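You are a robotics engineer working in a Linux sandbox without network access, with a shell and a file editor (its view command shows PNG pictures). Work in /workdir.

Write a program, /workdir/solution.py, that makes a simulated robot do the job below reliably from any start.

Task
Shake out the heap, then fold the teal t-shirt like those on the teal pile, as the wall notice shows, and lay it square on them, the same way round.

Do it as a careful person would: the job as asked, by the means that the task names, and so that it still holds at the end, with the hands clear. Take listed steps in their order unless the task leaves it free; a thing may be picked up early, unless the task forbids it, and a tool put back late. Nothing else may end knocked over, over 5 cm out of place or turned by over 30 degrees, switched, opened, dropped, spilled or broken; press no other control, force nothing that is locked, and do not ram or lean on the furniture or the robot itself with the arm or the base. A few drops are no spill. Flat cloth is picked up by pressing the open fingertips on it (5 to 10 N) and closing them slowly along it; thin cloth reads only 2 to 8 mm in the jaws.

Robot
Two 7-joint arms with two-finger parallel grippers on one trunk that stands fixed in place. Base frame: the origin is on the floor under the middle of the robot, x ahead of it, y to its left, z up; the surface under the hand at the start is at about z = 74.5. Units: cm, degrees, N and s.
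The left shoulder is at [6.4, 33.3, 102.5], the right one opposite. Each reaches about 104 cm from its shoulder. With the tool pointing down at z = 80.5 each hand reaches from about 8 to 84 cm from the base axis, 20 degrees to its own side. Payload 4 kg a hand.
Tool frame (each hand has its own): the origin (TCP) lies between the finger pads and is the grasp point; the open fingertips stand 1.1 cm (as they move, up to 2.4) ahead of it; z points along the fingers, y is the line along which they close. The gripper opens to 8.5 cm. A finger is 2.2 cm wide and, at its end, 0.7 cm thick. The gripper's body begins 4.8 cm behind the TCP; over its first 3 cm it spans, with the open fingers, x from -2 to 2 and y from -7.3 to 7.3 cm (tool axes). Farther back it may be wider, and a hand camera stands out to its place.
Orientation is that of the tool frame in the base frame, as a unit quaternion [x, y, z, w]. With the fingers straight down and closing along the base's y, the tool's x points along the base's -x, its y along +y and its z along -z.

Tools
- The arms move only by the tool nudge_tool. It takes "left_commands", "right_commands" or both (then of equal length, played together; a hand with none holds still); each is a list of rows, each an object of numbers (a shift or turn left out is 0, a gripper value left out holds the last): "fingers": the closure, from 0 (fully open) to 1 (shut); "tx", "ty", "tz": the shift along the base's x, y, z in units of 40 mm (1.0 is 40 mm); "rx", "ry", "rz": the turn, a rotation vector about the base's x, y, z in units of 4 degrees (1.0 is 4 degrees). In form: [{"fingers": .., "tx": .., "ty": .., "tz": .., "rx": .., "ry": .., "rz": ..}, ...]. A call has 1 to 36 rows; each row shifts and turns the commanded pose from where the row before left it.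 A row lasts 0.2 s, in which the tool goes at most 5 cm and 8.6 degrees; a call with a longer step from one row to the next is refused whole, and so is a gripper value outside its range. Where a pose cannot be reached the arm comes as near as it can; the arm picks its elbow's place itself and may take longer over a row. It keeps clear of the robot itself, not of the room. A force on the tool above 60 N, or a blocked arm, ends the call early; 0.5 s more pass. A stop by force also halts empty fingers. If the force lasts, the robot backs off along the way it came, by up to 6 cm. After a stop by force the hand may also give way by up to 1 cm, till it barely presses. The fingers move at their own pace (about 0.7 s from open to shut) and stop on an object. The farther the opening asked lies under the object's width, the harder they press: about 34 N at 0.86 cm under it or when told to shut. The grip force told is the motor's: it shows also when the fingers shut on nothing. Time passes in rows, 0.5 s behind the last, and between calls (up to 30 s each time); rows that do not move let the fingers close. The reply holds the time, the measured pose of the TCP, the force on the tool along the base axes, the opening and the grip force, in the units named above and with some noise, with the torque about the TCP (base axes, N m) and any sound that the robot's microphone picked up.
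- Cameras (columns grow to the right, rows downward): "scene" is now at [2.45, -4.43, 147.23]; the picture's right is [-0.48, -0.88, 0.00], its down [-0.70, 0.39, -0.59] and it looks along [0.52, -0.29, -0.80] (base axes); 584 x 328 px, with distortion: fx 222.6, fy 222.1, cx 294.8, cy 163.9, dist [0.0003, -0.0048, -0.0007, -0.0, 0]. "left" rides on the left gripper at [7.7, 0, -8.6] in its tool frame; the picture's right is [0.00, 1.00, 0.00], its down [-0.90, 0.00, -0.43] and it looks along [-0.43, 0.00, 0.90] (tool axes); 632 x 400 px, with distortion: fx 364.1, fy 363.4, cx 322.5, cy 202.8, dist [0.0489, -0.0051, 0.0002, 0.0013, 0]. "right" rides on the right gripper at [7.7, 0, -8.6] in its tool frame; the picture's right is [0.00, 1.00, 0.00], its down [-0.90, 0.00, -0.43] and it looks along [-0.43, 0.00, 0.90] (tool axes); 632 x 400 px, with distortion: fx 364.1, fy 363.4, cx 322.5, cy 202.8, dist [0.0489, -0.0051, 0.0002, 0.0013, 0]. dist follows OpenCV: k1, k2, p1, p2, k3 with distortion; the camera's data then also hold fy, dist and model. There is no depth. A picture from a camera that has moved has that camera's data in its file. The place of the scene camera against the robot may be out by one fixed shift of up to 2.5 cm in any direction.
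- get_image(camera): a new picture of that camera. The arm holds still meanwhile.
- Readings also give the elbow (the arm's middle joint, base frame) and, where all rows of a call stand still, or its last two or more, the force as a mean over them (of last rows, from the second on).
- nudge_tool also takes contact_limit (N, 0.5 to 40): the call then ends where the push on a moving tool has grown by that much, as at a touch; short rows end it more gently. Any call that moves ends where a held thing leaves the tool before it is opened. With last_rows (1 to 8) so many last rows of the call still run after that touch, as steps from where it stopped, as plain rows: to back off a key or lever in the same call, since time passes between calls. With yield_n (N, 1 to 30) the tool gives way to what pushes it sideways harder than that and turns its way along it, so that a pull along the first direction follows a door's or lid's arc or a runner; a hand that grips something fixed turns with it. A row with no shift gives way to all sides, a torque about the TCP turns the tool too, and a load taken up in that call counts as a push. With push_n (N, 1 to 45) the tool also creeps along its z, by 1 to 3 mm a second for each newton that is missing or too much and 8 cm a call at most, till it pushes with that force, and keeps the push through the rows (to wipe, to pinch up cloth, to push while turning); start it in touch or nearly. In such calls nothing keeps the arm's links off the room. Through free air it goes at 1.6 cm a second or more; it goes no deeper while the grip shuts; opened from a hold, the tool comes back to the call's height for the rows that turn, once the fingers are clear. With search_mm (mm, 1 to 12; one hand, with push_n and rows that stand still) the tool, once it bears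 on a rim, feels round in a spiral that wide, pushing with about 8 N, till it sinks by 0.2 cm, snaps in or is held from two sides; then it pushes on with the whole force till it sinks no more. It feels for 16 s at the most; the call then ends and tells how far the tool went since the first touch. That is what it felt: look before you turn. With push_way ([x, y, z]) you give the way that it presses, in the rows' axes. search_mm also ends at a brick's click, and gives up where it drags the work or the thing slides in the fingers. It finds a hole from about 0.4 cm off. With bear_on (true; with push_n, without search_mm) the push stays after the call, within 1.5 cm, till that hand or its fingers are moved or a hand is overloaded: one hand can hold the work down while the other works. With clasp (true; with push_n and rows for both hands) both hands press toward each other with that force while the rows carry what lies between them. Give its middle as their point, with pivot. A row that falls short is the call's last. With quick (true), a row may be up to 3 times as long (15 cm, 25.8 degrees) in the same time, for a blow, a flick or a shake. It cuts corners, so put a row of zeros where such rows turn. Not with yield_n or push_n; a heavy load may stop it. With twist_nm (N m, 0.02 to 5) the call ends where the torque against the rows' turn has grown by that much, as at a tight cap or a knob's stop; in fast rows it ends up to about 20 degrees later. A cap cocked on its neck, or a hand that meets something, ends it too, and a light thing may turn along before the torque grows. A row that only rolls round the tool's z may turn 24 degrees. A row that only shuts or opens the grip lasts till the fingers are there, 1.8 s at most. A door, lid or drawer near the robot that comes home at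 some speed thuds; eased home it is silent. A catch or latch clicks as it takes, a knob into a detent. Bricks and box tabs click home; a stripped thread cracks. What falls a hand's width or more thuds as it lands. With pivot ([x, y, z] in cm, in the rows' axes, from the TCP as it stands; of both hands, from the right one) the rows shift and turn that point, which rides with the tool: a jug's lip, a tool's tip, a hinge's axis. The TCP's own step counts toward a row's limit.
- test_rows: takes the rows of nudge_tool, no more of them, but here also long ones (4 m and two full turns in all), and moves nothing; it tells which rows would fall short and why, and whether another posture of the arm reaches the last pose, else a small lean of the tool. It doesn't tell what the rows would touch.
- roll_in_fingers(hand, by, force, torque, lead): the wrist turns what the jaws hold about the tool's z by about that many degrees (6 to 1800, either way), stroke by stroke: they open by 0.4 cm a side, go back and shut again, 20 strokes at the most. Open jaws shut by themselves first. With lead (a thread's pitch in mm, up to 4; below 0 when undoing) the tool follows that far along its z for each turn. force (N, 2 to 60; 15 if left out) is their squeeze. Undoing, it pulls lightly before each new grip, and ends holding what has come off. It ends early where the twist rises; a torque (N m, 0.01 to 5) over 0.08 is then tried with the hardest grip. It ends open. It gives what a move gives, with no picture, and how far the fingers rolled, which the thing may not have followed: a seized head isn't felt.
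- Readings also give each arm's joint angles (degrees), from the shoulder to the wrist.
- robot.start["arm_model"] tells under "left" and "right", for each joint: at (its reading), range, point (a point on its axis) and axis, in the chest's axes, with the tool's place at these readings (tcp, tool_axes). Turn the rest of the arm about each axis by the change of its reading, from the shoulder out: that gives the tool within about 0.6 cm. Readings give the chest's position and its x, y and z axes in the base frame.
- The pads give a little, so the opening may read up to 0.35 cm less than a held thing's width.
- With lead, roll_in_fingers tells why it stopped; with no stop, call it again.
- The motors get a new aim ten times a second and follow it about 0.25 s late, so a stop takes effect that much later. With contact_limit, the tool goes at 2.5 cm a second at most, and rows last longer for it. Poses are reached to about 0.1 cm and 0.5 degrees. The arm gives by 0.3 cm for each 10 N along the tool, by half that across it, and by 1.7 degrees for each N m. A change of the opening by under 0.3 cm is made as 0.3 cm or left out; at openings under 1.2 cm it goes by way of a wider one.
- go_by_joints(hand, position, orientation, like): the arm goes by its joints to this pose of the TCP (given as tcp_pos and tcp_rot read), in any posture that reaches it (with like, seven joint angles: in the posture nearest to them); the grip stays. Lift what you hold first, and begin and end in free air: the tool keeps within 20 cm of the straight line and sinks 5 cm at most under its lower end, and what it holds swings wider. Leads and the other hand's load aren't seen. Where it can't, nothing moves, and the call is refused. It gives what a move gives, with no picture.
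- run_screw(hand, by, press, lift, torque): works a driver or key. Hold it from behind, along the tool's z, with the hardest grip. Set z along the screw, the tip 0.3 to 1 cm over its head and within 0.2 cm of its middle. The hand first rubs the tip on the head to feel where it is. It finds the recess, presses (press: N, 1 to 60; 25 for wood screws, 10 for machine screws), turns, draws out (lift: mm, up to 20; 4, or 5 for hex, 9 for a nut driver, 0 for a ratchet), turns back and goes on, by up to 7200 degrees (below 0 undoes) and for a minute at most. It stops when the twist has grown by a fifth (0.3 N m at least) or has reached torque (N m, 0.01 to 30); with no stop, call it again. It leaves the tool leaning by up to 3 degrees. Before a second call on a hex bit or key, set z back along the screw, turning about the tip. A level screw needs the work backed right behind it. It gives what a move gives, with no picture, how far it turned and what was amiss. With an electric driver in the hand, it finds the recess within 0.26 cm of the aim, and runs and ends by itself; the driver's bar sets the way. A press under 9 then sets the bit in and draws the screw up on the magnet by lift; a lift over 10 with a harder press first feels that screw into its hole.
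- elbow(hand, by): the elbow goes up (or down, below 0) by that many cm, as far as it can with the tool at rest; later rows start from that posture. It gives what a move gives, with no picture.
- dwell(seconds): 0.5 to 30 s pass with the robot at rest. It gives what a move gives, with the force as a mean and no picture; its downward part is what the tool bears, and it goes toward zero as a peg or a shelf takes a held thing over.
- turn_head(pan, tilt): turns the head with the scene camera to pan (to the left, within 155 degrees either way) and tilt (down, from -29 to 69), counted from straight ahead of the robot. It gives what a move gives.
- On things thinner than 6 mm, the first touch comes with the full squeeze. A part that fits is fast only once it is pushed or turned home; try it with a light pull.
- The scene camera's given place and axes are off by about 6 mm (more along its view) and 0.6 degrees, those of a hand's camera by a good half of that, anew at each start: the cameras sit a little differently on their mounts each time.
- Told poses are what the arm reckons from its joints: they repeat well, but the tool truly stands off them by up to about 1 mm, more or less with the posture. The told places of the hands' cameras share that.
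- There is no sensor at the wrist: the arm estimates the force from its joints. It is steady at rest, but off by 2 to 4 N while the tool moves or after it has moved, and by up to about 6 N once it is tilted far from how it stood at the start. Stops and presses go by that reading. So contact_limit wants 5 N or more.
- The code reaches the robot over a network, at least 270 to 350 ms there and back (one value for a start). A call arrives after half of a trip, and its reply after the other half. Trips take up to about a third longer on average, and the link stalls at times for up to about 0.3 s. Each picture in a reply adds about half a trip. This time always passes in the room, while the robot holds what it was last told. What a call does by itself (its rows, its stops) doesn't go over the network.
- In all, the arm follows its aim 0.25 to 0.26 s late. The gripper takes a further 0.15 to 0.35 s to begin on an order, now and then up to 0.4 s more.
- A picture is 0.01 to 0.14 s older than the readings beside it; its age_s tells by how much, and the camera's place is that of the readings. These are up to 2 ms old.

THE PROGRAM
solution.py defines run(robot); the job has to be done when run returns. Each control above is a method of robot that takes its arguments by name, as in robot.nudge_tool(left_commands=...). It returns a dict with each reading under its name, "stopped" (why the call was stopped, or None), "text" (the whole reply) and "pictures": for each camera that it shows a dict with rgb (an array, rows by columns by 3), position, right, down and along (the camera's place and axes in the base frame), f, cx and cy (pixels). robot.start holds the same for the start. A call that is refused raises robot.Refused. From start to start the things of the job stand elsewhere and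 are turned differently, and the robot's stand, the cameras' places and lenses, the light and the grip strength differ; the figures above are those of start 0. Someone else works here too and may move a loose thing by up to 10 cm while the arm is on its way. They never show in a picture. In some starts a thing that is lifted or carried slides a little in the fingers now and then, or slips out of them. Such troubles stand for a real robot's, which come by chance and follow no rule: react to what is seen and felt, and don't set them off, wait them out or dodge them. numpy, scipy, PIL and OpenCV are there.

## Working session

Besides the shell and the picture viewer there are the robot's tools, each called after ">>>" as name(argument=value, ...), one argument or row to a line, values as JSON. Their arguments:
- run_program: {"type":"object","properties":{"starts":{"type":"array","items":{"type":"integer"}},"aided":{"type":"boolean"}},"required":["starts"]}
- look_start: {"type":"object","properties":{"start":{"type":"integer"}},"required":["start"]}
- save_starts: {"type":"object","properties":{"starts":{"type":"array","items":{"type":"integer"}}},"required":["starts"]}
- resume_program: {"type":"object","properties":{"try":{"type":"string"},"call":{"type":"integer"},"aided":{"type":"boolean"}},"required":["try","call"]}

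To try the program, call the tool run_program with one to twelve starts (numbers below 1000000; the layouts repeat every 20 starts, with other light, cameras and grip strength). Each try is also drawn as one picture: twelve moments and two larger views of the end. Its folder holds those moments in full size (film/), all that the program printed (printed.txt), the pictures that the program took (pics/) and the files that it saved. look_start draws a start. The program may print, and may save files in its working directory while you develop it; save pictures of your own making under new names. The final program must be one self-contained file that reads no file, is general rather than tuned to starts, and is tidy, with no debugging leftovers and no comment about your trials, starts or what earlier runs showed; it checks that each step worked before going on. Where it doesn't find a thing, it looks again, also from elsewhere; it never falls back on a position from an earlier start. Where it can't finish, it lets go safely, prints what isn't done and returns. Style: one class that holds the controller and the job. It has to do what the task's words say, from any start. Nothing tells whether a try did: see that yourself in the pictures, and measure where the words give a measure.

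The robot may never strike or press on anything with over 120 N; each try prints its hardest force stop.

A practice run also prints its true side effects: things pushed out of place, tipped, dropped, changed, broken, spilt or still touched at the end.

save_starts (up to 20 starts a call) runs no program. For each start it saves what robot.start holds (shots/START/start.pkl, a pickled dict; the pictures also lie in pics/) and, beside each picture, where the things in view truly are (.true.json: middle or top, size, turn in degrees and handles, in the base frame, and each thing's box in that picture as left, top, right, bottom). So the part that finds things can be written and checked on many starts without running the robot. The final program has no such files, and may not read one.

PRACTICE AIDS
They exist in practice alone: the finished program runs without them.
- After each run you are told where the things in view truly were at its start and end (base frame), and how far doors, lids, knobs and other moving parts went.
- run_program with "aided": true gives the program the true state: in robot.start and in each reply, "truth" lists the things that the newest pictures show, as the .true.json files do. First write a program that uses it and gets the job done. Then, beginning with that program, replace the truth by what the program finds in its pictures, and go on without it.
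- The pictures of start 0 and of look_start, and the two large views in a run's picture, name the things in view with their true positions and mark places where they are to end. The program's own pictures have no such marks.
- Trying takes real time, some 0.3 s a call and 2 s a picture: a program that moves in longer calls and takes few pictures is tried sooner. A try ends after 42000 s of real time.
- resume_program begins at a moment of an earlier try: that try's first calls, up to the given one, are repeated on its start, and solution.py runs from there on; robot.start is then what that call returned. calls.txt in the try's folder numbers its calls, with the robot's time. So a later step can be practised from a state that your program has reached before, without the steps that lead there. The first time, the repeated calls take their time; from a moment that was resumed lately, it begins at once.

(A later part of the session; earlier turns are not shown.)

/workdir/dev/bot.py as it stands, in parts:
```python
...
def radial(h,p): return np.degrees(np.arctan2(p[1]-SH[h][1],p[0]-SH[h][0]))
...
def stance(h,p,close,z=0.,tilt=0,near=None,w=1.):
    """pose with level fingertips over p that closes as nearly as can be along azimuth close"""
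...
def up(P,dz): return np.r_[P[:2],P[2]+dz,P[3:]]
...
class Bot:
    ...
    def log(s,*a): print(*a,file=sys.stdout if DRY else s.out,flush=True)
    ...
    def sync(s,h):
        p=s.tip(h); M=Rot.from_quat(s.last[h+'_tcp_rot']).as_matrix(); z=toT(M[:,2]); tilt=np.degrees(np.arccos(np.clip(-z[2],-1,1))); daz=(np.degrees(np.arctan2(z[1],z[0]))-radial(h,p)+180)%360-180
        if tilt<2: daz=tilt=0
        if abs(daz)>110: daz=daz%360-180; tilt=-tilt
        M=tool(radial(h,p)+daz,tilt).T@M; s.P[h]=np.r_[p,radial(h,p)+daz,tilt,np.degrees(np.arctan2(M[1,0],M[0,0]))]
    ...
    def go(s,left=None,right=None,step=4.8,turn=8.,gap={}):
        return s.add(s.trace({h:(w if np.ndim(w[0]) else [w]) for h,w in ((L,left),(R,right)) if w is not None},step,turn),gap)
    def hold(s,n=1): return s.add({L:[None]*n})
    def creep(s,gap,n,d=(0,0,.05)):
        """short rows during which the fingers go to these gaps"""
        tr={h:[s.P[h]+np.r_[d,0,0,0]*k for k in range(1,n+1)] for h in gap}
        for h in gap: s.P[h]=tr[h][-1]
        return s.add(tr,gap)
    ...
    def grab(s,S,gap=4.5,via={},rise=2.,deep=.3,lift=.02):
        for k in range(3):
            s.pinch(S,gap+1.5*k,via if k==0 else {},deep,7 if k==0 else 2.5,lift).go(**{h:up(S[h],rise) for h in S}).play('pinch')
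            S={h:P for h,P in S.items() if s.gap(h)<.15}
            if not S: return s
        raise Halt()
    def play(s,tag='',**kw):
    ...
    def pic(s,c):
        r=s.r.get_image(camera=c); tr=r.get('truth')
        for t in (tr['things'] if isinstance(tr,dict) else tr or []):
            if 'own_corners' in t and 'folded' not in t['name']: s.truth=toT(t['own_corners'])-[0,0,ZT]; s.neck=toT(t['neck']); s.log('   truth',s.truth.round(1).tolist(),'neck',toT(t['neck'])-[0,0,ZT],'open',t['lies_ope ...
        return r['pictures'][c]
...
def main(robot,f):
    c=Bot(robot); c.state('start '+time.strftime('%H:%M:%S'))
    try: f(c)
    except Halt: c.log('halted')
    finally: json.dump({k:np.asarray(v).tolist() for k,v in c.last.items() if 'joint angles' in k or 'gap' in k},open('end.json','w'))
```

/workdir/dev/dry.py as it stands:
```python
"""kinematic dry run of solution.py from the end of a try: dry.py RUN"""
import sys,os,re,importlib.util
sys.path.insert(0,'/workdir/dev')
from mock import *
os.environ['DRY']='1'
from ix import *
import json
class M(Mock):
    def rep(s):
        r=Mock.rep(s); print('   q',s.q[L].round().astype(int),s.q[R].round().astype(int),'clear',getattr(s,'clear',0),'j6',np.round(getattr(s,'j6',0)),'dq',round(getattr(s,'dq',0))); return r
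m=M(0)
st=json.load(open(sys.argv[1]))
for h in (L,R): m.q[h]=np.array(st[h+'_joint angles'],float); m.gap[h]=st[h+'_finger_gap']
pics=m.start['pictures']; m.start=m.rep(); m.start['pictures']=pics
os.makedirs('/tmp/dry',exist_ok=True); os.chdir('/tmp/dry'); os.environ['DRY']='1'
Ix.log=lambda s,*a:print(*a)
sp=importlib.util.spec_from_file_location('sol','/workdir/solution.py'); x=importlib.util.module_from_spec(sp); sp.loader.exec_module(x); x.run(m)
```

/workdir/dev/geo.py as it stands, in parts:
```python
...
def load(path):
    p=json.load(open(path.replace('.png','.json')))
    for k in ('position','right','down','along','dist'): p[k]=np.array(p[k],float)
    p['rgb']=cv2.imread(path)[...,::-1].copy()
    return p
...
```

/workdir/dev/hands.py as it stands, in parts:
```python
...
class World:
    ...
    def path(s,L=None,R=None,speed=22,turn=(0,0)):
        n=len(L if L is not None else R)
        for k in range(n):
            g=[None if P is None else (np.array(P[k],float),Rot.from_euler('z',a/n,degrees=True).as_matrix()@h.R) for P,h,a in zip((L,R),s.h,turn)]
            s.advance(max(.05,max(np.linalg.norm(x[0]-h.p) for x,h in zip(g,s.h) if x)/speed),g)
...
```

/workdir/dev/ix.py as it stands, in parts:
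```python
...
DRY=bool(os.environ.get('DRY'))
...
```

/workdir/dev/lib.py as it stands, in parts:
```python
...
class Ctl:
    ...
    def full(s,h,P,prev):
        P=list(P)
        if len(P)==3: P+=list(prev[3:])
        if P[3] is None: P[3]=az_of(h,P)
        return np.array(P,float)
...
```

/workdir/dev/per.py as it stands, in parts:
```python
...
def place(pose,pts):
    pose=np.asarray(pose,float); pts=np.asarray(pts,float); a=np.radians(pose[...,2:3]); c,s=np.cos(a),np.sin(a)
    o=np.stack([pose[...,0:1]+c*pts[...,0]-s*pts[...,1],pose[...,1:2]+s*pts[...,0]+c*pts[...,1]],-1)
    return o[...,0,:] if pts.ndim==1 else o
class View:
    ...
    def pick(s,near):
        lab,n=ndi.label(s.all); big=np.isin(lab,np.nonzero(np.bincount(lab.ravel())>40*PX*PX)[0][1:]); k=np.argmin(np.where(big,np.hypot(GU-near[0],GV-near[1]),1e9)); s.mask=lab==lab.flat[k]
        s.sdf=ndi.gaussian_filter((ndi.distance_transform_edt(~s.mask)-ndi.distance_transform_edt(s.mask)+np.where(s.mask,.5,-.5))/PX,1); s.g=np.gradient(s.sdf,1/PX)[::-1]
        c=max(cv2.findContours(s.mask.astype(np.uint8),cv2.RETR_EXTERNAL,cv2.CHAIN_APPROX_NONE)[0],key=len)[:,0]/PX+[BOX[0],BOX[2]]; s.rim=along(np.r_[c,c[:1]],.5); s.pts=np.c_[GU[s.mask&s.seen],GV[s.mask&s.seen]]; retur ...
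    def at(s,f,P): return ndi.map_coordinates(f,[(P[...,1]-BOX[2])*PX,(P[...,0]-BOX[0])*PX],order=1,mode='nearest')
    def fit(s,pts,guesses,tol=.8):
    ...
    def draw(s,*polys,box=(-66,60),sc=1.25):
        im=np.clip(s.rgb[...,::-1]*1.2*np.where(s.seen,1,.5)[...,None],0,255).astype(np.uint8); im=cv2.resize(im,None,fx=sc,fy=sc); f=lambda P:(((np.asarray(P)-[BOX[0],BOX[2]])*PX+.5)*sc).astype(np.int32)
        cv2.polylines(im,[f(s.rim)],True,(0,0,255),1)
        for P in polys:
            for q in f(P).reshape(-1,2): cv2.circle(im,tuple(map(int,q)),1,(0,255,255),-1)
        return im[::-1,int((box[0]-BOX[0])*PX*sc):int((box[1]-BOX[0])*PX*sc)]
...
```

```bash
cd /workdir/dev; q=1 box=-40,40,45,96 python3 tv.py 020 72 77 79 81 86 88; cp o.png a.png; q=1 python3 tv.py 021 | tail -1; cat ../runs/021_start0/log.txt
```

```text
63 187.3 s get_image
['072_scene', '077_scene', '079_scene', '081_right', '082_scene', '086_scene', '088_right']
['073_scene', '078_right', '082_left', '083_right', '085_scene', '087_left', '088_right', '091_right', '096_right', '099_right', '102_scene', '104_scene', '105_right', '107_right', '108_scene']
[150.2|0] start 14:39:13 L[-33.9  38.1  16. ] F[-1  0  0] g3.48 q60,34,37,90,-32,51,38 R[-11.   77.6  52.9] F[-2  1  2] g8.52 q-9,28,-14,28,27,102,-36
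[155.0|42] down(15) L[-33.9  38.1  16. ] F[0 0 1] g3.48 q60,34,37,90,-32,51,38 R[ -9.1 108.7  -0. ] F[-2  0 -2] g8.52 q-24,77,-11,29,27,50,-35
[156.6|71] slide(3) L[-33.9  38.   16. ] F[-1  0  1] g3.48 q60,34,37,90,-32,51,38 R[ -9.  112.2  -0.3] F[-2 -2  4] g8.56 q-24,80,-9,25,29,45,-36
[161.0|118] look(14) L[-33.9  38.1  16. ] F[0 0 1] g3.48 q60,34,37,90,-32,51,38 R[-8.9 64.  35.4] F[-1  0  2] g8.52 q-15,12,-19,82,14,76,-45
   truth [[2.8, 50.1, 1.4], [-18.2, 51.7, 1.9], [-16.4, 103.5, 1.5], [-8.3, 103.2, 2.7]] neck [ -7.6 116.    0.2] open 0.58 top 3.8
[-22.   51.2] [ 4.  50.5]
[167.5|156] down(24) L[-22.   51.4   0.1] F[1 0 8] g4.49 q61,76,52,34,-50,82,-80 R[ 4.  50.6  0.1] F[ 1  1 10] g4.60 q-20,31,-11,138,28,12,28
[170.4|239] pinch(6) L[-22.1  51.    1.9] F[2 1 0] g0.32 q60,75,51,32,-49,85,-80 R[ 4.  50.4  1.9] F[0 0 0] g0.29 q-25,28,-17,137,26,18,30
   truth [[2.3, 50.3, 1.8], [-18.6, 51.3, 3.9], [-16.5, 101.8, 1.5], [-8.3, 101.4, 2.7]] neck [ -7.8 114.3   0.2] open 0.58 top 4.3
   truth [[2.3, 50.3, 1.8], [-18.6, 51.3, 3.9], [-16.5, 101.8, 1.5], [-8.3, 101.4, 2.7]] neck [ -7.8 114.3   0.2] open 0.58 top 4.3
[174.2|357] pull(7) L[-22.   27.   17.9] F[ 2  0 -1] g0.32 q91,38,66,93,-36,73,-64 R[ 4. 27. 18.] F[1 3 0] g0.29 q-14,-23,-39,138,-16,61,30
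   truth [[2.5, 26.9, 17.9], [-18.5, 27.5, 19.7], [-20.4, 71.3, 1.5], [-12.2, 70.8, 2.7]] neck [-11.5  83.8   0.2] open 0.53 top 20.3
top 85.592535 74
[180.3|551] fold(19) L[-22.   74.5   3.8] F[-1  0  1] g3.04 q60,80,50,36,-70,35,-64 R[ 4.  74.4  3.5] F[ 0 -1 -1] g3.48 q-33,42,-9,96,9,44,65
   truth [[2.8, 73.1, 2.8], [-18.2, 75.3, 4.9], [-20.4, 74.0, 0.9], [-12.9, 72.9, 2.6]] neck [-11.5  85.6   0.2] open 0.34 top 5.9
   truth [[2.8, 73.1, 2.8], [-18.2, 75.3, 4.9], [-20.4, 74.0, 0.9], [-12.9, 72.9, 2.6]] neck [-11.5  85.6   0.2] open 0.34 top 5.9
[186.2|662] off(19) L[-36.   37.9  16.1] F[1 0 2] g3.04 q56,34,35,90,-32,51,41 R[-9.1 66.  50. ] F[-2  1  0] g8.47 q3,14,3,53,13,99,-41
   truth [[2.6, 75.2, 3.6], [-18.0, 77.6, 3.3], [-20.4, 73.8, 1.1], [-12.9, 72.9, 2.6]] neck [-11.5  85.6   0.2] open 0.34 top 5.8
rect [-12.2  67.6  -4. ] [31.7 37.5]
[190.7|696] over(14) L[-36.  38.  16.] F[1 0 1] g3.04 q56,34,36,89,-32,51,40 R[ 1.5 65.6 -0.3] F[0 0 4] g8.52 q-26,40,-8,111,11,30,51
[194.2|827] slide(13) L[-36.   37.9  16. ] F[1 0 1] g3.04 q56,34,36,89,-32,51,40 R[42.1 76.8 -0.7] F[-2  0  7] g8.56 q-79,52,-16,84,17,47,98
[198.3|868] look(16) L[-36.  38.  16.] F[1 0 1] g3.04 q56,34,35,89,-32,51,40 R[45.1 68.  49.7] F[-1  0  0] g8.47 q-76,10,6,58,-4,92,10
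   truth [[41.9, 86.8, 1.9], [16.8, 80.3, 3.2], [16.0, 76.1, 1.1], [23.5, 78.1, 2.6]] neck [19.9 90.3  0.2] open 0.36 top 5.9
rect [27.2 73.7 15.5] [34.3 37.1]
rect [65.3 77.5 -6. ] [27.4 38.8]
[202.9|906] down(15) L[-36.   37.9  16. ] F[1 0 0] g3.04 q56,34,35,89,-32,51,40 R[12.2 68.   0.1] F[ 1 -2  8] g5.52 q-34,39,-8,114,26,30,-24
[205.0|988] pinch(6) L[-36.  38.  16.] F[1 0 0] g3.04 q56,34,35,89,-32,51,40 R[12.2 67.9  2.1] F[ 0 -1 -1] g0.40 q-36,36,-9,113,24,34,-22
   truth [[40.8, 86.3, 2.0], [15.6, 80.0, 3.0], [15.0, 75.8, 1.2], [22.5, 77.9, 2.6]] neck [18.8 89.9  0.2] open 0.35 top 5.9
[209.0|1174] roll(13) L[-36.  38.  16.] F[1 0 0] g3.04 q56,34,35,89,-32,51,40 R[43.7 78.3 19.1] F[-1  0  0] g0.36 q-78,39,-14,67,8,75,14
   truth [[46.2, 84.6, 2.0], [39.4, 89.3, 2.8], [42.2, 82.1, 4.8], [35.7, 84.5, 4.8]] neck [38.  92.1  1.9] open 0.14 top 20.6
[213.5|1363] lay(15) L[-36.  38.  16.] F[1 0 0] g3.04 q56,34,35,89,-32,51,40 R[76.7 74.8  6.1] F[ 0 -1  0] g3.96 q-94,69,-6,29,14,75,38
   truth [[51.8, 84.2, 0.7], [49.1, 87.6, 0.5], [61.9, 77.9, 5.1], [52.1, 83.4, 4.8]] neck [57.2 86.1  4.1] open 0.23 top 9.8
   truth [[51.8, 84.2, 0.7], [49.1, 87.6, 0.5], [61.9, 77.9, 5.1], [52.1, 83.4, 4.8]] neck [57.2 86.1  4.1] open 0.23 top 9.8
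[218.7|1470] off(15) L[-36.  38.  16.] F[0 0 1] g3.04 q56,34,35,89,-32,51,40 R[57.9 67.9 50. ] F[-1  0  0] g8.52 q-98,26,-10,35,-2,100,18
   truth [[51.8, 84.2, 0.7], [49.1, 87.5, 0.4], [61.9, 78.0, 5.1], [52.1, 83.4, 4.7]] neck [57.2 86.1  4.1] open 0.23 top 9.7
rect [62.6 78.2 -6. ] [34.2 39.3]
   truth [[51.8, 84.2, 0.7], [49.1, 87.5, 0.4], [61.9, 78.0, 5.1], [52.1, 83.4, 4.7]] neck [57.2 86.1  4.1] open 0.23 top 9.7
```

View /workdir/dev/a.png

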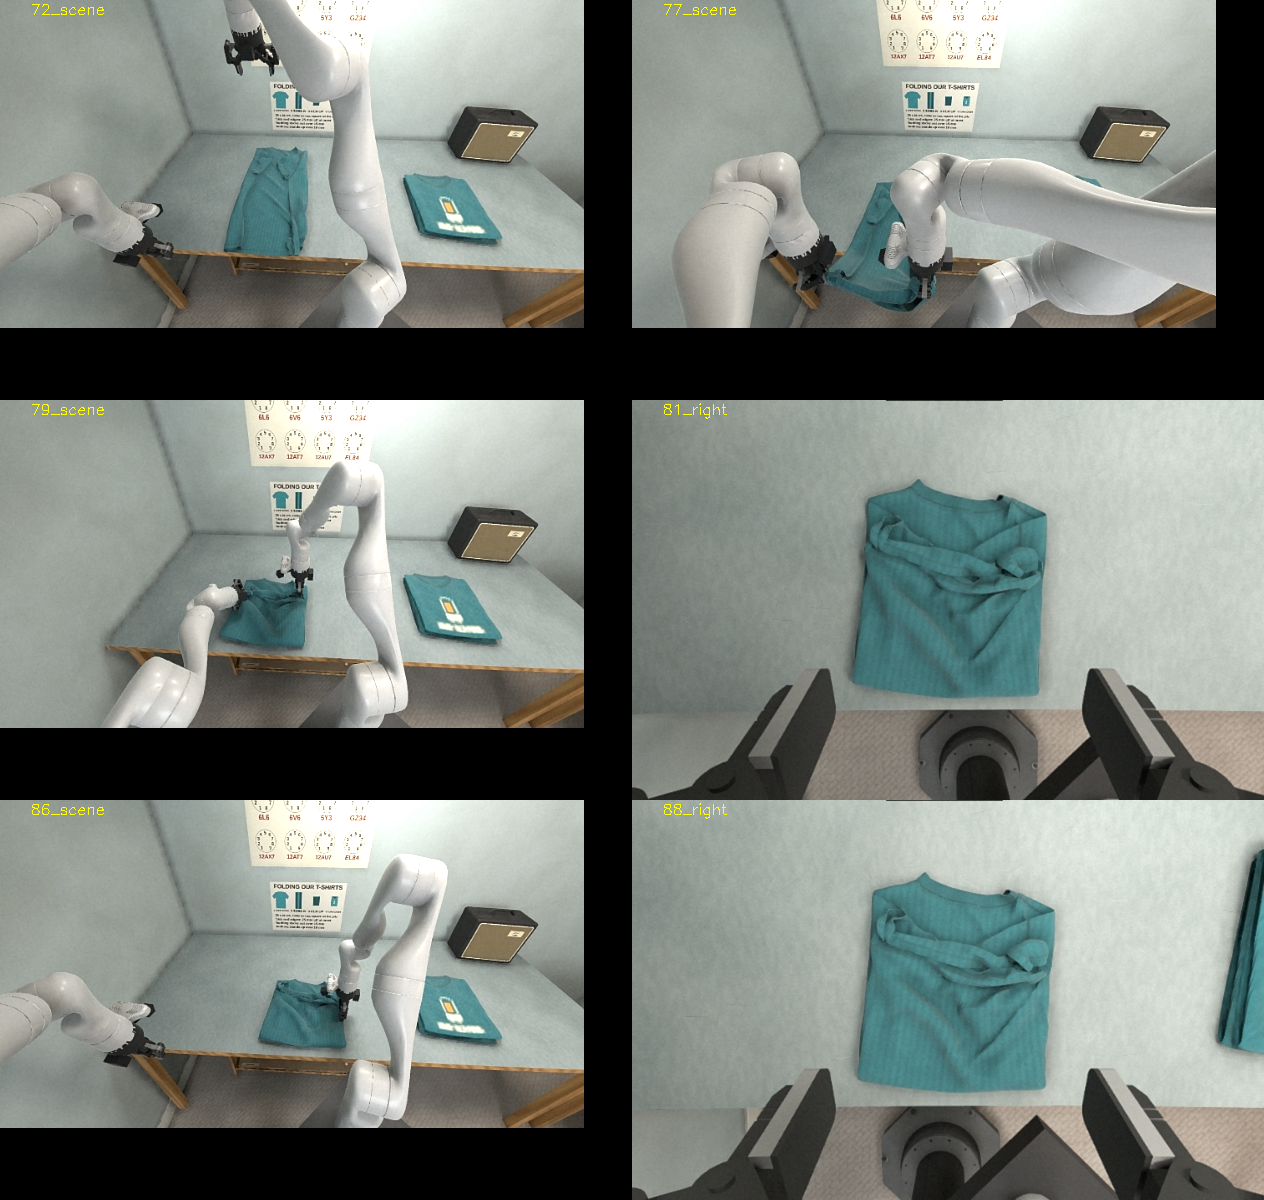

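```bash
cd /workdir/dev; q=1 python3 tv.py 021 83 88 99 105 107 108 | tail -1
```

```text
['073_scene', '078_right', '082_left', '083_right', '085_scene', '087_left', '088_right', '091_right', '096_right', '099_right', '102_scene', '104_scene', '105_right', '107_right', '108_scene']
```

View /workdir/dev/o.png

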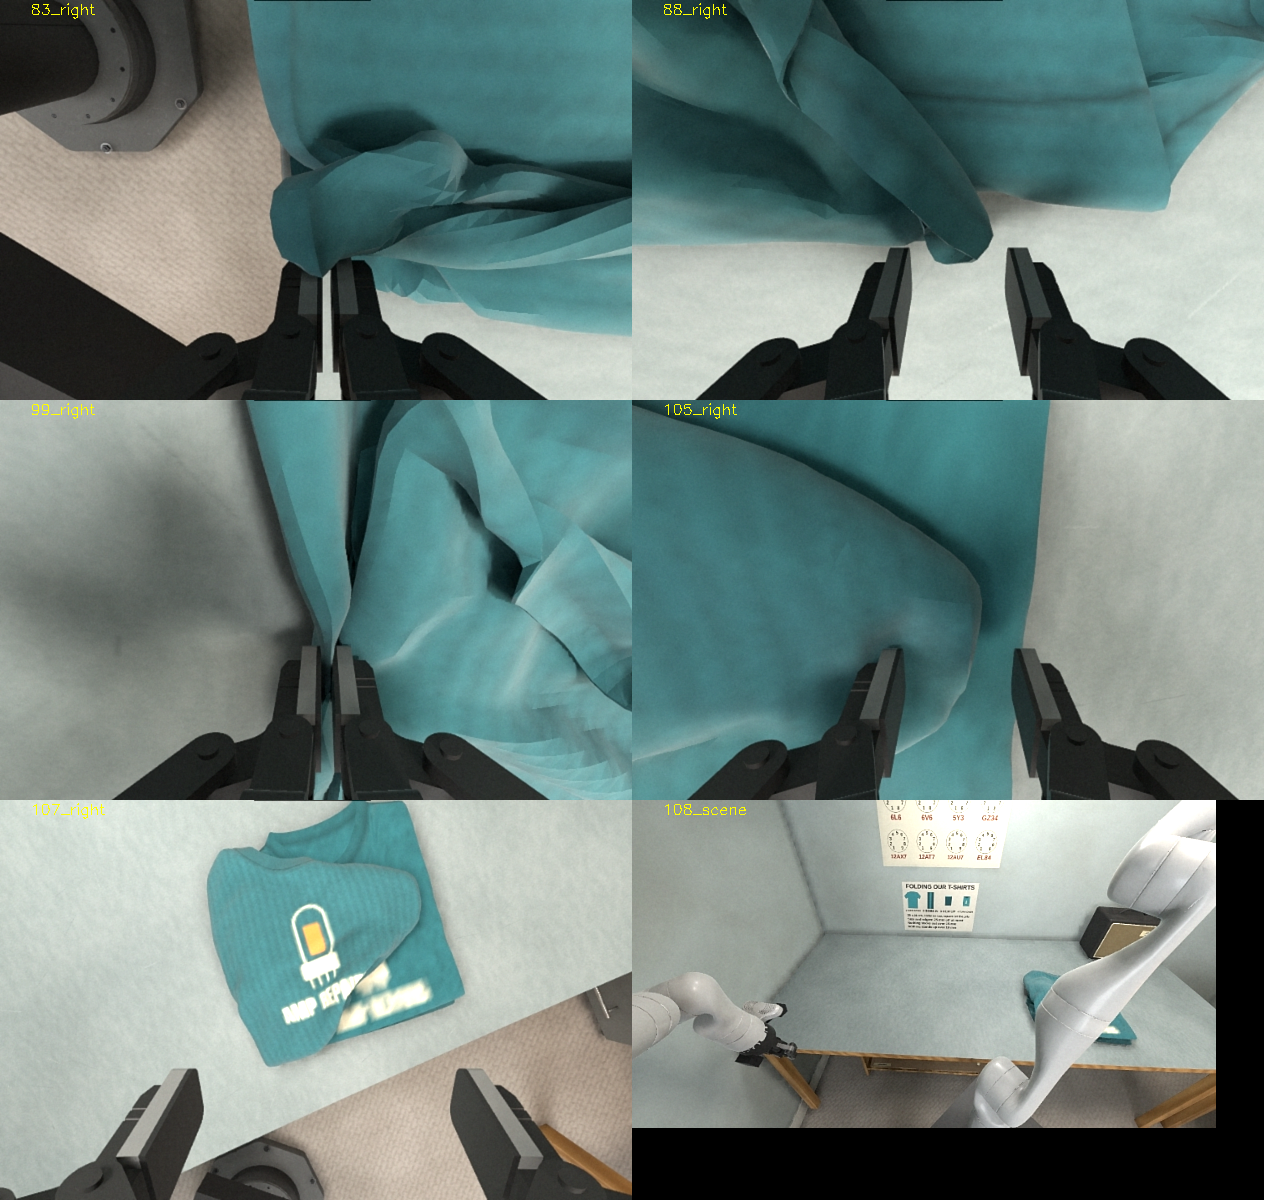

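```bash
cd /workdir/dev
cat > exp022.py <<'E'
import sys; sys.path.insert(0,'/workdir/dev')
from bot import *
def look(u,v=68): return [u,v,50,np.clip(radial(R,(u,v))+5,65,90),20,0]
def rect(v,c):
    best=min((np.prod(np.diff(np.percentile(q,[4,96],axis=0),axis=0)),a) for a in np.arange(-40,40,.5) for q in [place([0,0,-a],v.rim)])
    q=place([0,0,-best[1]],v.rim); lo,hi=np.percentile(q,[8,1.5],axis=0)[[0,1],[0,1]],np.percentile(q,[92,98.5],axis=0)[[0,1],[0,1]]
    F=np.r_[place([0,0,best[1]],(lo+hi)/2),best[1]]; c.log('rect',F,hi-lo); return F,*(hi-lo)
def local(F,p): return place([0,0,-F[2]],np.asarray(p)-F[:2])
def edge(v,F,y,side,x0=8,x1=20):
    P=place(F,np.c_[side*np.arange(x0,x1,.1),np.full(int(round((x1-x0)*10)),y)]); k=np.nonzero(v.at(v.sdf,P)>0)[0]
    return P[k[0]] if len(k) else None
def trail(F,q,to,Lm=1.55):
    F=np.array(F,float); a=place(F,q)
    for p in np.linspace(a,to,30)[1:]:
        o=place(F,q*(1-Lm)); d=p-o; F[2]=np.degrees(np.arctan2(d[1],d[0])-np.arctan2(q[1],q[0])); F[:2]=p-place([0,0,F[2]],q)
    return F
def upright(p,z,heading,az=None): 
    az=radial(R,p) if az is None else az
    return np.r_[p,z,az,0,az-heading]
def job(c):
    p=c.pic(R); F,w,h=np.array([-8.9,69.3,-5]),30,36
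    if DRY: a,b=np.array([-25.,54.5]),np.array([-22.5,81])
    else:
        v=View(p,ZT+1.).pick(F[:2]); F,w,h=rect(v,c); a,b=edge(v,F,-h/2+3,-1),edge(v,F,h/2-6.5,-1); c.log(a,b)
    ex=place([0,0,F[2]],np.array([1.,0])); a,b=a+1.2*ex,b+1.2*ex; D=np.linalg.norm(a-b)-.2
    S={L:stance(L,a,F[2],z=.25),R:stance(R,b,F[2],z=.3)}; c.log(S)
    c.grab(S,5.5,via={L:[[-28,48,14,86,10,0]],R:[[-18,80,26,115,8,15]]},rise=1.2,deep=.2,lift=.06); c.pic(L); c.pic(R)
    u0=-51; vl=55.5; W=30
    def both(xz):
        return {L:[[u0+x,vl,z,az,t,0] for x,z,az,t in xz],R:[[u0+x,vl+D,z,ar,tr,0] for (x,z,az,t),(ar,tr) in zip(xz,[(np.interp(x,[0,35,68],[112,100,90]),np.interp(x,[0,35,68],[40,20,15])) for x,*_ in xz])]}
    c.go(**both([(0,1.8,95,12)]),step=4).go(**both([(2,6,94,12),(11,13,92,14),(W-4,18,85,18),(W+14,17,75,25),(2*W-3,7,64,32),(2*W+6,2.8,60,34)]),step=4).play('flip'); c.pic('scene')
    c.creep({L:4,R:4},4,(.1,0,.05)).go(left=[c.P[L]+[.5,-2,5,0,0,0],[0,48,14,75,22,0]],right=[c.P[R]+[2,0,5,0,0,0],[19,78,25,90,18,0]])
    c.go(left=[-34,38,16,85,15,0],right=look(22,68),gap={R:8.5}).play('off'); p=c.pic(R); c.pic('scene')
    PILE=np.array([65.3,77.3,-5.5]); F=np.array([3.,70,0])
    if not DRY: v=View(p,ZT+1.).pick(F[:2]); F,w,h=rect(v,c)
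    q1=np.array([w/2-1.2,-h/2+2.8]); q2=np.array([w/2-1.2,h/2-6.5]); G=np.r_[0,0,PILE[2]+12]; G[:2]=place(PILE,np.array([-14.3-5.7,-13.5]))-place(G,q1); q=np.array([w/2-2.4,-1.])
    P=upright(place(F,q),-.35,180+F[2],95); E=upright(place(G,q),-.35,180+G[2],70)
    c.go(right=[up(P,20)+[0,0,0,-5,8,30],up(P,4)]).go(right=P,step=2).play('over')
    c.hold(1).go(right=P+(E-P)*.04).go(right=E,step=4).play('slide',push_n=7); c.sync(R)
    c.go(right=[up(c.P[R],8),look(44)]).play('look'); p=c.pic(R); F=G; a=place(F,q1)
    if not DRY:
        v=View(p,ZT+1.).pick(G[:2]); F,w,h=rect(v,c); PILE=rect(View(p,ZT+3.5).pick(PILE[:2]),c)[0]; tpl=local(F,v.rim)[::2]
        q1=local(F,edge(v,F,-h/2+2.8,1))-[1.2,0]; q2=local(F,edge(v,F,h/2-6.5,1))-[1.2,0]; c.log(q1,q2)
    def step(q,to,z0,z1,turn,tag):
        S={R:upright(place(F,q),z0+.25,90+F[2])}; c.grab(S,5.5,via={R:[up(S[R],24)+[0,0,0,0,8,0]]},rise=1.,deep=.2,lift=.06); E=upright(to,5.6,90+turn); A=c.P[R]
        c.go(right=[np.r_[(A+(E-A)*f)[:2],z,(A+(E-A)*f)[3:]] for f,z in ((.15,(A[2]+z1)/2+.5),(.35,z1),(.75,z1),(1,5.4))],step=2.5).play(tag); c.pic(R)
        c.creep({R:4},4,(.05,0,.05)).go(right=c.P[R]+[1.5,0,6,0,0,0]).go(right=look(50),gap={R:8.5}).play('look'); return c.pic(R)
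    to=place(PILE,np.array([-14.3+7,-13.3])); G=trail(F,q1,to); p=step(q1,to,0,7.5,G[2],'near'); F=G; c.log('expect',F)
    if not DRY:
        v=View(p,ZT+1.).pick(F[:2]); T0=tpl[(tpl[:,0]<4)|(tpl[:,1]>8)]+[0,35]; Q,sc=v.fit(T0,[np.r_[place(F+[0,0,da],np.array([0,-35.])),F[2]+da] for da in(-12,-6,0,6)]); F=np.r_[place(Q,np.array([0,35.])),Q[2]]
        e=edge(v,F,q2[1],1,x1=q2[0]+5); c.log('fit',F,sc,e,place(F,q2))
        if e is not None: q2=local(F,e)-[1.2,0]
    s=min(np.arange(4,28.),key=lambda s:abs(trail(F,q2,place(PILE,np.array([-14.3+s,q2[1]])))[2]-PILE[2])); s=max(s,9); to=place(PILE,np.array([-14.3+s,q2[1]])); G=trail(F,q2,to); c.log('s',s,G)
    p=step(q2,to,0,7.5,G[2],'far'); c.pic('scene')
def run(robot): main(robot,job)
E
cp exp022.py ../solution.py; cat > /tmp/e56.json <<'E'
{"left_joint angles":[58,35,39,90,-35,52,43],"right_joint angles":[-2,18,1,46,14,100,-38],"left_finger_gap":3.04,"right_finger_gap":8.52}
E
python3 dry.py /tmp/e56.json
python3 - <<'E'
import sys; sys.path.insert(0,'/workdir/dev')
from exp022 import *
class C: log=staticmethod(print)
p=load('/workdir/runs/020_start0/pics/081_right.png'); v=View(p,ZT+1.).pick((-9,69)); F,w,h=rect(v,C); a,b=edge(v,F,-h/2+3,-1),edge(v,F,h/2-6.5,-1); print(a,b)
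cv2.imwrite('o.png',v.draw(np.array([a,b]),box=(-40,20),sc=2))
E
```

```text
   q [ 58  35  39  90 -35  52  43] [ -2  18   1  46  14 100 -38] clear 0 j6 0 dq 0
[0.0|0] start 15:16:29 L[-36.2  37.6  15.8] F[0 0 0] g3.04 q58,35,39,90,-35,52,43 R[-8.7 69.9 50.6] F[0 0 0] g8.52 q-2,18,1,46,14,100,-38
{'left': array([-23.8,  54.6,   0.3,  84.7,   4. ,   0. ]), 'right': array([-21.3,  80.9,   0.3, 127.6,   0. ,  42.6])}
   q [ 55  75  37  29 -37  77  12] [ -8  65   0  49   0  66 -42] clear (21.4, 1.9, 1.3, 9) j6 [54. 94.] dq 10
[4.0|0] down(13) L[-23.8  54.6  -0.3] F[0 0 0] g5.50 q55,75,37,29,-37,77,12 R[-21.3  80.9  -0.3] F[0 0 0] g5.50 q-8,65,0,49,0,66,-42
   q [ 55  74  37  28 -37  79  12] [ -8  64   0  48   0  68 -42] clear (21.6, 1.9, 1.3, 5) j6 [66. 79.] dq 2
[6.1|0] pinch(6) L[-23.8  54.6   1.5] F[0 0 0] g0.40 q55,74,37,28,-37,79,12 R[-21.3  80.9   1.5] F[0 0 0] g0.40 q-8,64,0,48,0,68,-42
   q [ 85  69  29  49 -43  35  23] [-40  40   0 104   3  21  -7] clear (14.0, 2.3, 1.9, 7) j6 [21. 76.] dq 9
[13.4|0] flip(27) L[15.  55.5  2.8] F[0 0 0] g0.40 q85,69,29,49,-43,35,23 R[15.  81.9  2.8] F[0 0 0] g0.40 q-40,40,0,104,3,21,-7
   q [ 61  35  40  90 -35  52  40] [-52   0  -1  69  -2  91   6] clear (13.7, 1.9, 0.2, 4) j6 [21. 91.] dq 6
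[18.2|1] off(17) L[-34.  38.  16.] F[0 0 0] g4.00 q61,35,40,90,-35,52,40 R[22. 68. 50.] F[0 0 0] g8.50 q-52,0,-1,69,-2,91,6
   q [ 61  35  40  90 -35  52  40] [-48  40 -11 112  15  29  72] clear (46.8, 0.9, 0.8, 0) j6 [29. 85.] dq 8
[23.1|1] over(15) L[-34.  38.  16.] F[0 0 0] g4.00 q61,35,40,90,-35,52,40 R[15.6 69.  -0.3] F[0 0 0] g8.50 q-48,40,-11,112,15,29,72
   q [ 61  35  40  90 -35  52  40] [-77  54 -17  79  18  50 107] clear (54.3, 2.7, 0.1, 0) j6 [29. 50.] dq 6
[25.8|1] slide(9) L[-34.  38.  16.] F[0 0 0] g4.00 q61,35,40,90,-35,52,40 R[41.3 79.8 -0.4] F[0 0 0] g8.50 q-77,54,-17,79,18,50,107
   q [ 61  35  40  90 -35  52  40] [-77  10   3  58  -4  92   9] clear (51.0, 1.2, 0.5, 17) j6 [55. 92.] dq 7
[30.3|1] look(18) L[-34.  38.  16.] F[0 0 0] g4.00 q61,35,40,90,-35,52,40 R[44. 68. 50.] F[0 0 0] g8.50 q-77,10,3,58,-4,92,9
   q [ 61  35  40  90 -35  52  40] [-79  42  -1 104   1  34  39] clear (50.8, 1.2, 0.6, 0) j6 [34. 87.] dq 8
[34.3|1] down(13) L[-34.  38.  16.] F[0 0 0] g4.00 q61,35,40,90,-35,52,40 R[44.1 65.8 -0.4] F[0 0 0] g5.50 q-79,42,-1,104,1,34,39
   q [ 61  35  40  90 -35  52  40] [-79  40  -1 104   1  36  39] clear (54.3, 2.8, 0.0, 0) j6 [34. 36.] dq 2
[36.4|1] pinch(6) L[-34.  38.  16.] F[0 0 0] g4.00 q61,35,40,90,-35,52,40 R[44.1 65.8  1.2] F[0 0 0] g0.40 q-79,40,-1,104,1,36,39
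   q [ 61  35  40  90 -35  52  40] [-93  43  -4  86   4  51  61] clear (54.3, 2.8, 0.0, 0) j6 [40. 51.] dq 4
[38.7|1] near(7) L[-34.  38.  16.] F[0 0 0] g4.00 q61,35,40,90,-35,52,40 R[56.8 64.8  5.4] F[0 0 0] g0.40 q-93,43,-4,86,4,51,61
   q [ 61  35  40  90 -35  52  40] [-85  15   2  51  -6  95  15] clear (53.0, 1.2, 0.4, 14) j6 [51. 95.] dq 7
[43.1|1] look(15) L[-34.  38.  16.] F[0 0 0] g4.00 q61,35,40,90,-35,52,40 R[50. 68. 50.] F[0 0 0] g8.50 q-85,15,2,51,-6,95,15
expect [38.9 74.9 18. ]
s 12.0 [49.2 79.  -6.1]
   q [ 61  35  40  90 -35  52  40] [-72  69  -4  39   4  72  42] clear (53.7, 1.3, 0.3, 0) j6 [72. 91.] dq 8
[47.3|1] down(14) L[-34.  38.  16.] F[0 0 0] g4.00 q61,35,40,90,-35,52,40 R[48.5 90.1 -0.4] F[0 0 0] g5.50 q-72,69,-4,39,4,72,42
   q [ 61  35  40  90 -35  52  40] [-72  68  -4  39   4  73  42] clear (54.4, 2.8, 0.0, 0) j6 [72. 73.] dq 1
[49.4|1] pinch(6) L[-34.  38.  16.] F[0 0 0] g4.00 q61,35,40,90,-35,52,40 R[48.5 90.1  1.2] F[0 0 0] g0.40 q-72,68,-4,39,4,73,42
   q [ 61  35  40  90 -35  52  40] [-82  72  -1  24   1  76  30] clear (54.3, 2.8, 0.0, 3) j6 [76. 86.] dq 6
[51.9|1] far(8) L[-34.  38.  16.] F[0 0 0] g4.00 q61,35,40,90,-35,52,40 R[64.1 89.   5.4] F[0 0 0] g0.40 q-82,72,-1,24,1,76,30
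   q [ 61  35  40  90 -35  52  40] [-87  15  -1  51  -5  95  14] clear (53.1, 1.2, 0.4, 15) j6 [70. 95.] dq 12
[56.5|1] look(16) L[-34.  38.  16.] F[0 0 0] g4.00 q61,35,40,90,-35,52,40 R[50. 68. 50.] F[0 0 0] g8.50 q-87,15,-1,51,-5,95,14
rect [-9.4 69.1 -5.5] [30.7 35.4]
[-26.7  56. ] [-23.4  81.7]
```

>>> resume_program(
  try="020_start0",
  call=56,
  aided=true,
)

```text
start 0: the program ran to its end; ended at 204 s after 13 calls; force stops 0; side effects: none; picture: runs/022_start0/film.png
truly, at the start (base frame, cm): teal t-shirt middle [60.8, -42.1, 78.9], its own corners (two of the hem, then the upper outer ends) [[53.6, -36.0, 74.9], [62.9, -41.5, 74.7], [46.3, -45.3, 75.7], [60.2, -33.0, 74.6]], the middle of its top edge [66.3, -52.1, 75.0], 12% lying open
truly, at the end (base frame, cm): teal t-shirt middle [35.5, -74.2, 76.1], its own corners (two of the hem, then the upper outer ends) [[49.3, -74.1, 74.8], [36.1, -93.2, 75.7], [34.8, -83.3, 76.4], [40.3, -78.0, 76.1]], the middle of its top edge [50.0, -83.8, 74.7], 30% lying open; folded teal t-shirt middle [7.4, -100.3, 77.4], turned -139.0 degrees; folded teal t-shirt middle [7.6, -100.7, 75.4], turned -142.0 degrees
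```

```bash
cd /workdir/dev; python3 tv.py 022
```

```text
[173.5|0] start 15:24:04 L[-36.  38.  16.] F[0 0 1] g3.04 q58,35,39,89,-35,52,42 R[-9. 70. 50.] F[-1  1  1] g8.52 q-2,18,1,46,14,100,-38
   truth [[3.2, 73.5, 3.3], [-19.1, 82.0, 3.6], [-16.8, 74.6, 1.1], [-9.3, 73.6, 2.4]] neck [-7.6 85.7  0.5] open 0.31 top 5.6
rect [-9.3 69.  -6.5] [30.8 35.2]
[-26.7  56.3] [-23.4  81.8]
{'left': array([-25.4,  56.5,   0.4,  84. ,   7. ,   0. ]), 'right': array([-22.2,  81.7,   0.3, 127.8,   0. ,  44.3])}
[177.9|29] down(13) L[-25.3  56.6   0.4] F[ 1 -1  8] g5.59 q53,76,36,27,-37,75,14 R[-22.3  81.8   0.2] F[ 0 -1  9] g5.56 q-8,67,-1,43,1,70,-44
[180.8|114] pinch(6) L[-25.4  56.5   1.1] F[2 1 4] g0.36 q53,75,36,27,-36,76,14 R[-22.2  81.6   1. ] F[1 1 0] g0.43 q-8,66,-1,44,1,70,-44
   truth [[1.6, 73.9, 3.4], [-21.9, 82.7, 0.8], [-18.3, 74.9, 1.2], [-10.7, 74.1, 2.4]] neck [-9.3 86.1  0.2] open 0.3 top 5.4
   truth [[1.6, 73.9, 3.4], [-21.9, 82.7, 0.8], [-18.3, 74.9, 1.2], [-10.7, 74.1, 2.4]] neck [-9.3 86.1  0.2] open 0.3 top 5.4
[189.0|363] flip(27) L[14.7 55.4  2.6] F[0 0 0] g0.36 q84,69,29,49,-42,35,22 R[14.8 81.   2.8] F[0 0 0] g0.43 q-40,39,0,105,4,20,-8
   truth [[-5.7, 79.3, 0.3], [14.8, 82.4, 2.9], [10.5, 74.3, 1.9], [3.1, 75.0, 1.5]] neck [ 0.9 86.2  0.2] open 0.25 top 6.0
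[194.7|438] off(17) L[-33.9  38.   16. ] F[0 2 0] g4.04 q62,35,41,90,-36,52,41 R[22.3 68.  49.9] F[-2  0  1] g8.52 q-50,0,1,70,-2,91,6
   truth [[-5.7, 79.3, 0.3], [16.6, 82.1, 1.2], [10.5, 74.4, 1.9], [3.1, 75.0, 1.5]] neck [ 0.9 86.2  0.2] open 0.27 top 5.1
   truth [[-5.7, 79.3, 0.3], [16.6, 82.1, 1.2], [10.5, 74.4, 1.9], [3.1, 75.0, 1.5]] neck [ 0.9 86.2  0.2] open 0.27 top 5.1
rect [ 3.9 69.9  3.5] [30.6 35.3]
[199.8|463] over(15) L[-33.8  38.   15.9] F[0 1 0] g4.04 q62,35,41,90,-36,52,41 R[16.9 69.7 -0.3] F[1 0 3] g8.52 q-51,40,-12,111,16,30,76
[202.6|523] slide(9) L[-33.8  38.   16. ] F[0 1 0] g4.04 q62,35,41,90,-36,52,41 R[41.3 79.5 -0.7] F[-1 -1  6] g8.64 q-78,54,-17,80,18,49,107
[204.0|565] look(18) L[-33.8  38.   15.9] F[0 2 1] g4.04 q62,35,41,90,-36,52,41 R[41.5 78.8  9.1] F[0 1 0] g8.52 q-78,44,-18,78,15,59,103
   ! stopped in row 3 (right hand): the held thing left the tool; the commanded pose is now the measured one
halted

69 204.0 s nudge_tool
['084_right', '085_right', '088_left', '089_right', '092_scene', '094_right', '095_scene']
```

View /workdir/dev/o.png

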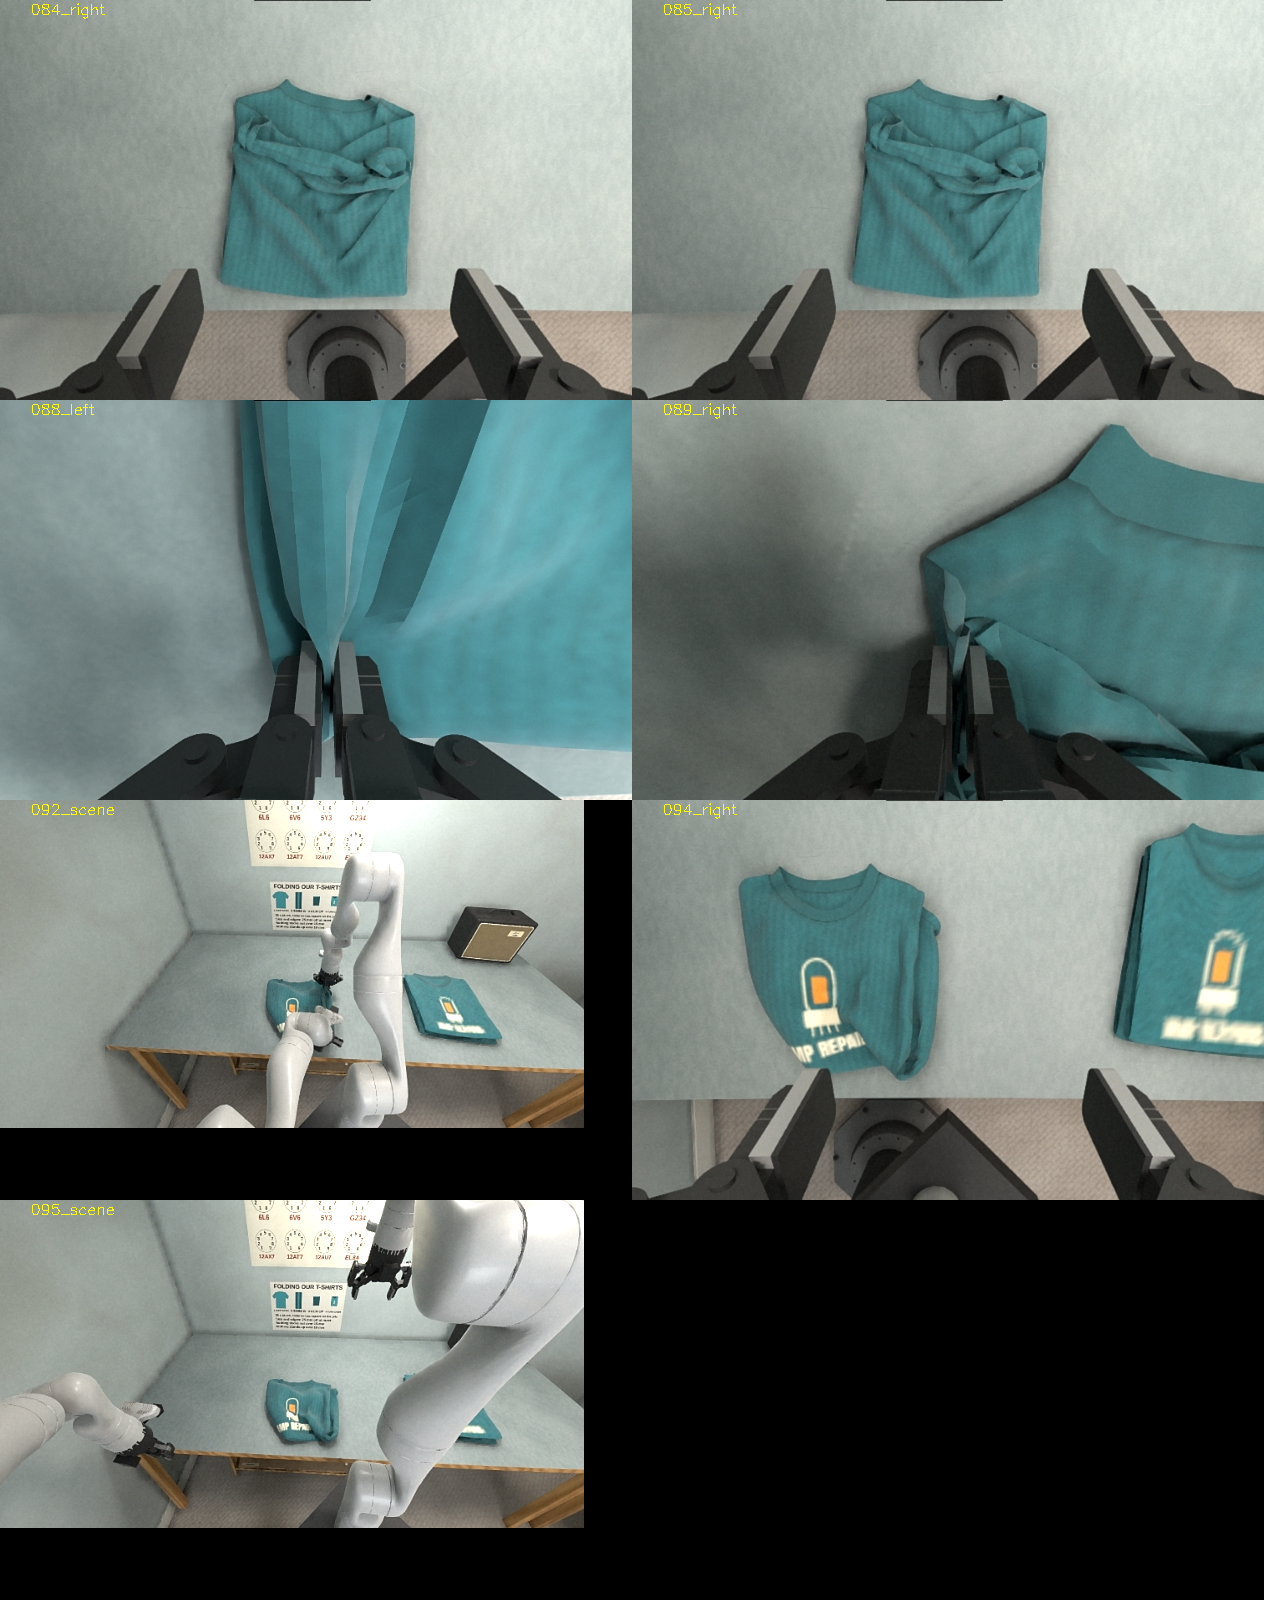

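```bash
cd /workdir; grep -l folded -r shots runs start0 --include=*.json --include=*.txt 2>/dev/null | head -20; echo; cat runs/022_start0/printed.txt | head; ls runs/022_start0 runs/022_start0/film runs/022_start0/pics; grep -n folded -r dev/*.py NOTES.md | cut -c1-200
```

```text
runs/005_start4/printed.txt
runs/005_start1/printed.txt
runs/005_start7/printed.txt
runs/005_start9/printed.txt
runs/005_start6/printed.txt
runs/005_start8/printed.txt
runs/005_start5/printed.txt
runs/005_start3/printed.txt
runs/005_start11/printed.txt
runs/004_start0/printed.txt
runs/005_start2/printed.txt
runs/005_start10/printed.txt
runs/005_start0/printed.txt

runs/022_start0:
calls.txt
end.json
film
film.png
log.txt
pics
printed.txt
solution.py

runs/022_start0/film:
00_150s.png
01_160s.png
02_160s.png
03_173s.png
04_173s.png
05_189s.png
06_189s.png
07_189s.png
08_189s.png
09_196s.png
10_196s.png
11_204s.png

runs/022_start0/pics:
084_right.json
084_right.png
085_right.json
085_right.png
088_left.json
088_left.png
089_right.json
089_right.png
092_scene.json
092_scene.png
094_right.json
094_right.png
095_scene.json
095_scene.png
dev/bot.py:113:            if 'own_corners' in t and 'folded' not in t['name']: s.truth=toT(t['own_corners'])-[0,0,ZT]; s.neck=toT(t['neck']); s.log('   truth',s.truth.round(1).tolist(),'neck',toT(t['
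dev/ix.py:112:            if 'own_corners' in t and 'folded' not in t['name']: s.truth=toT(t['own_corners']); s.log('   truth',s.truth.round(1).tolist(),'neck',toT(t['neck']),'open',t['lies_open'],'to
```

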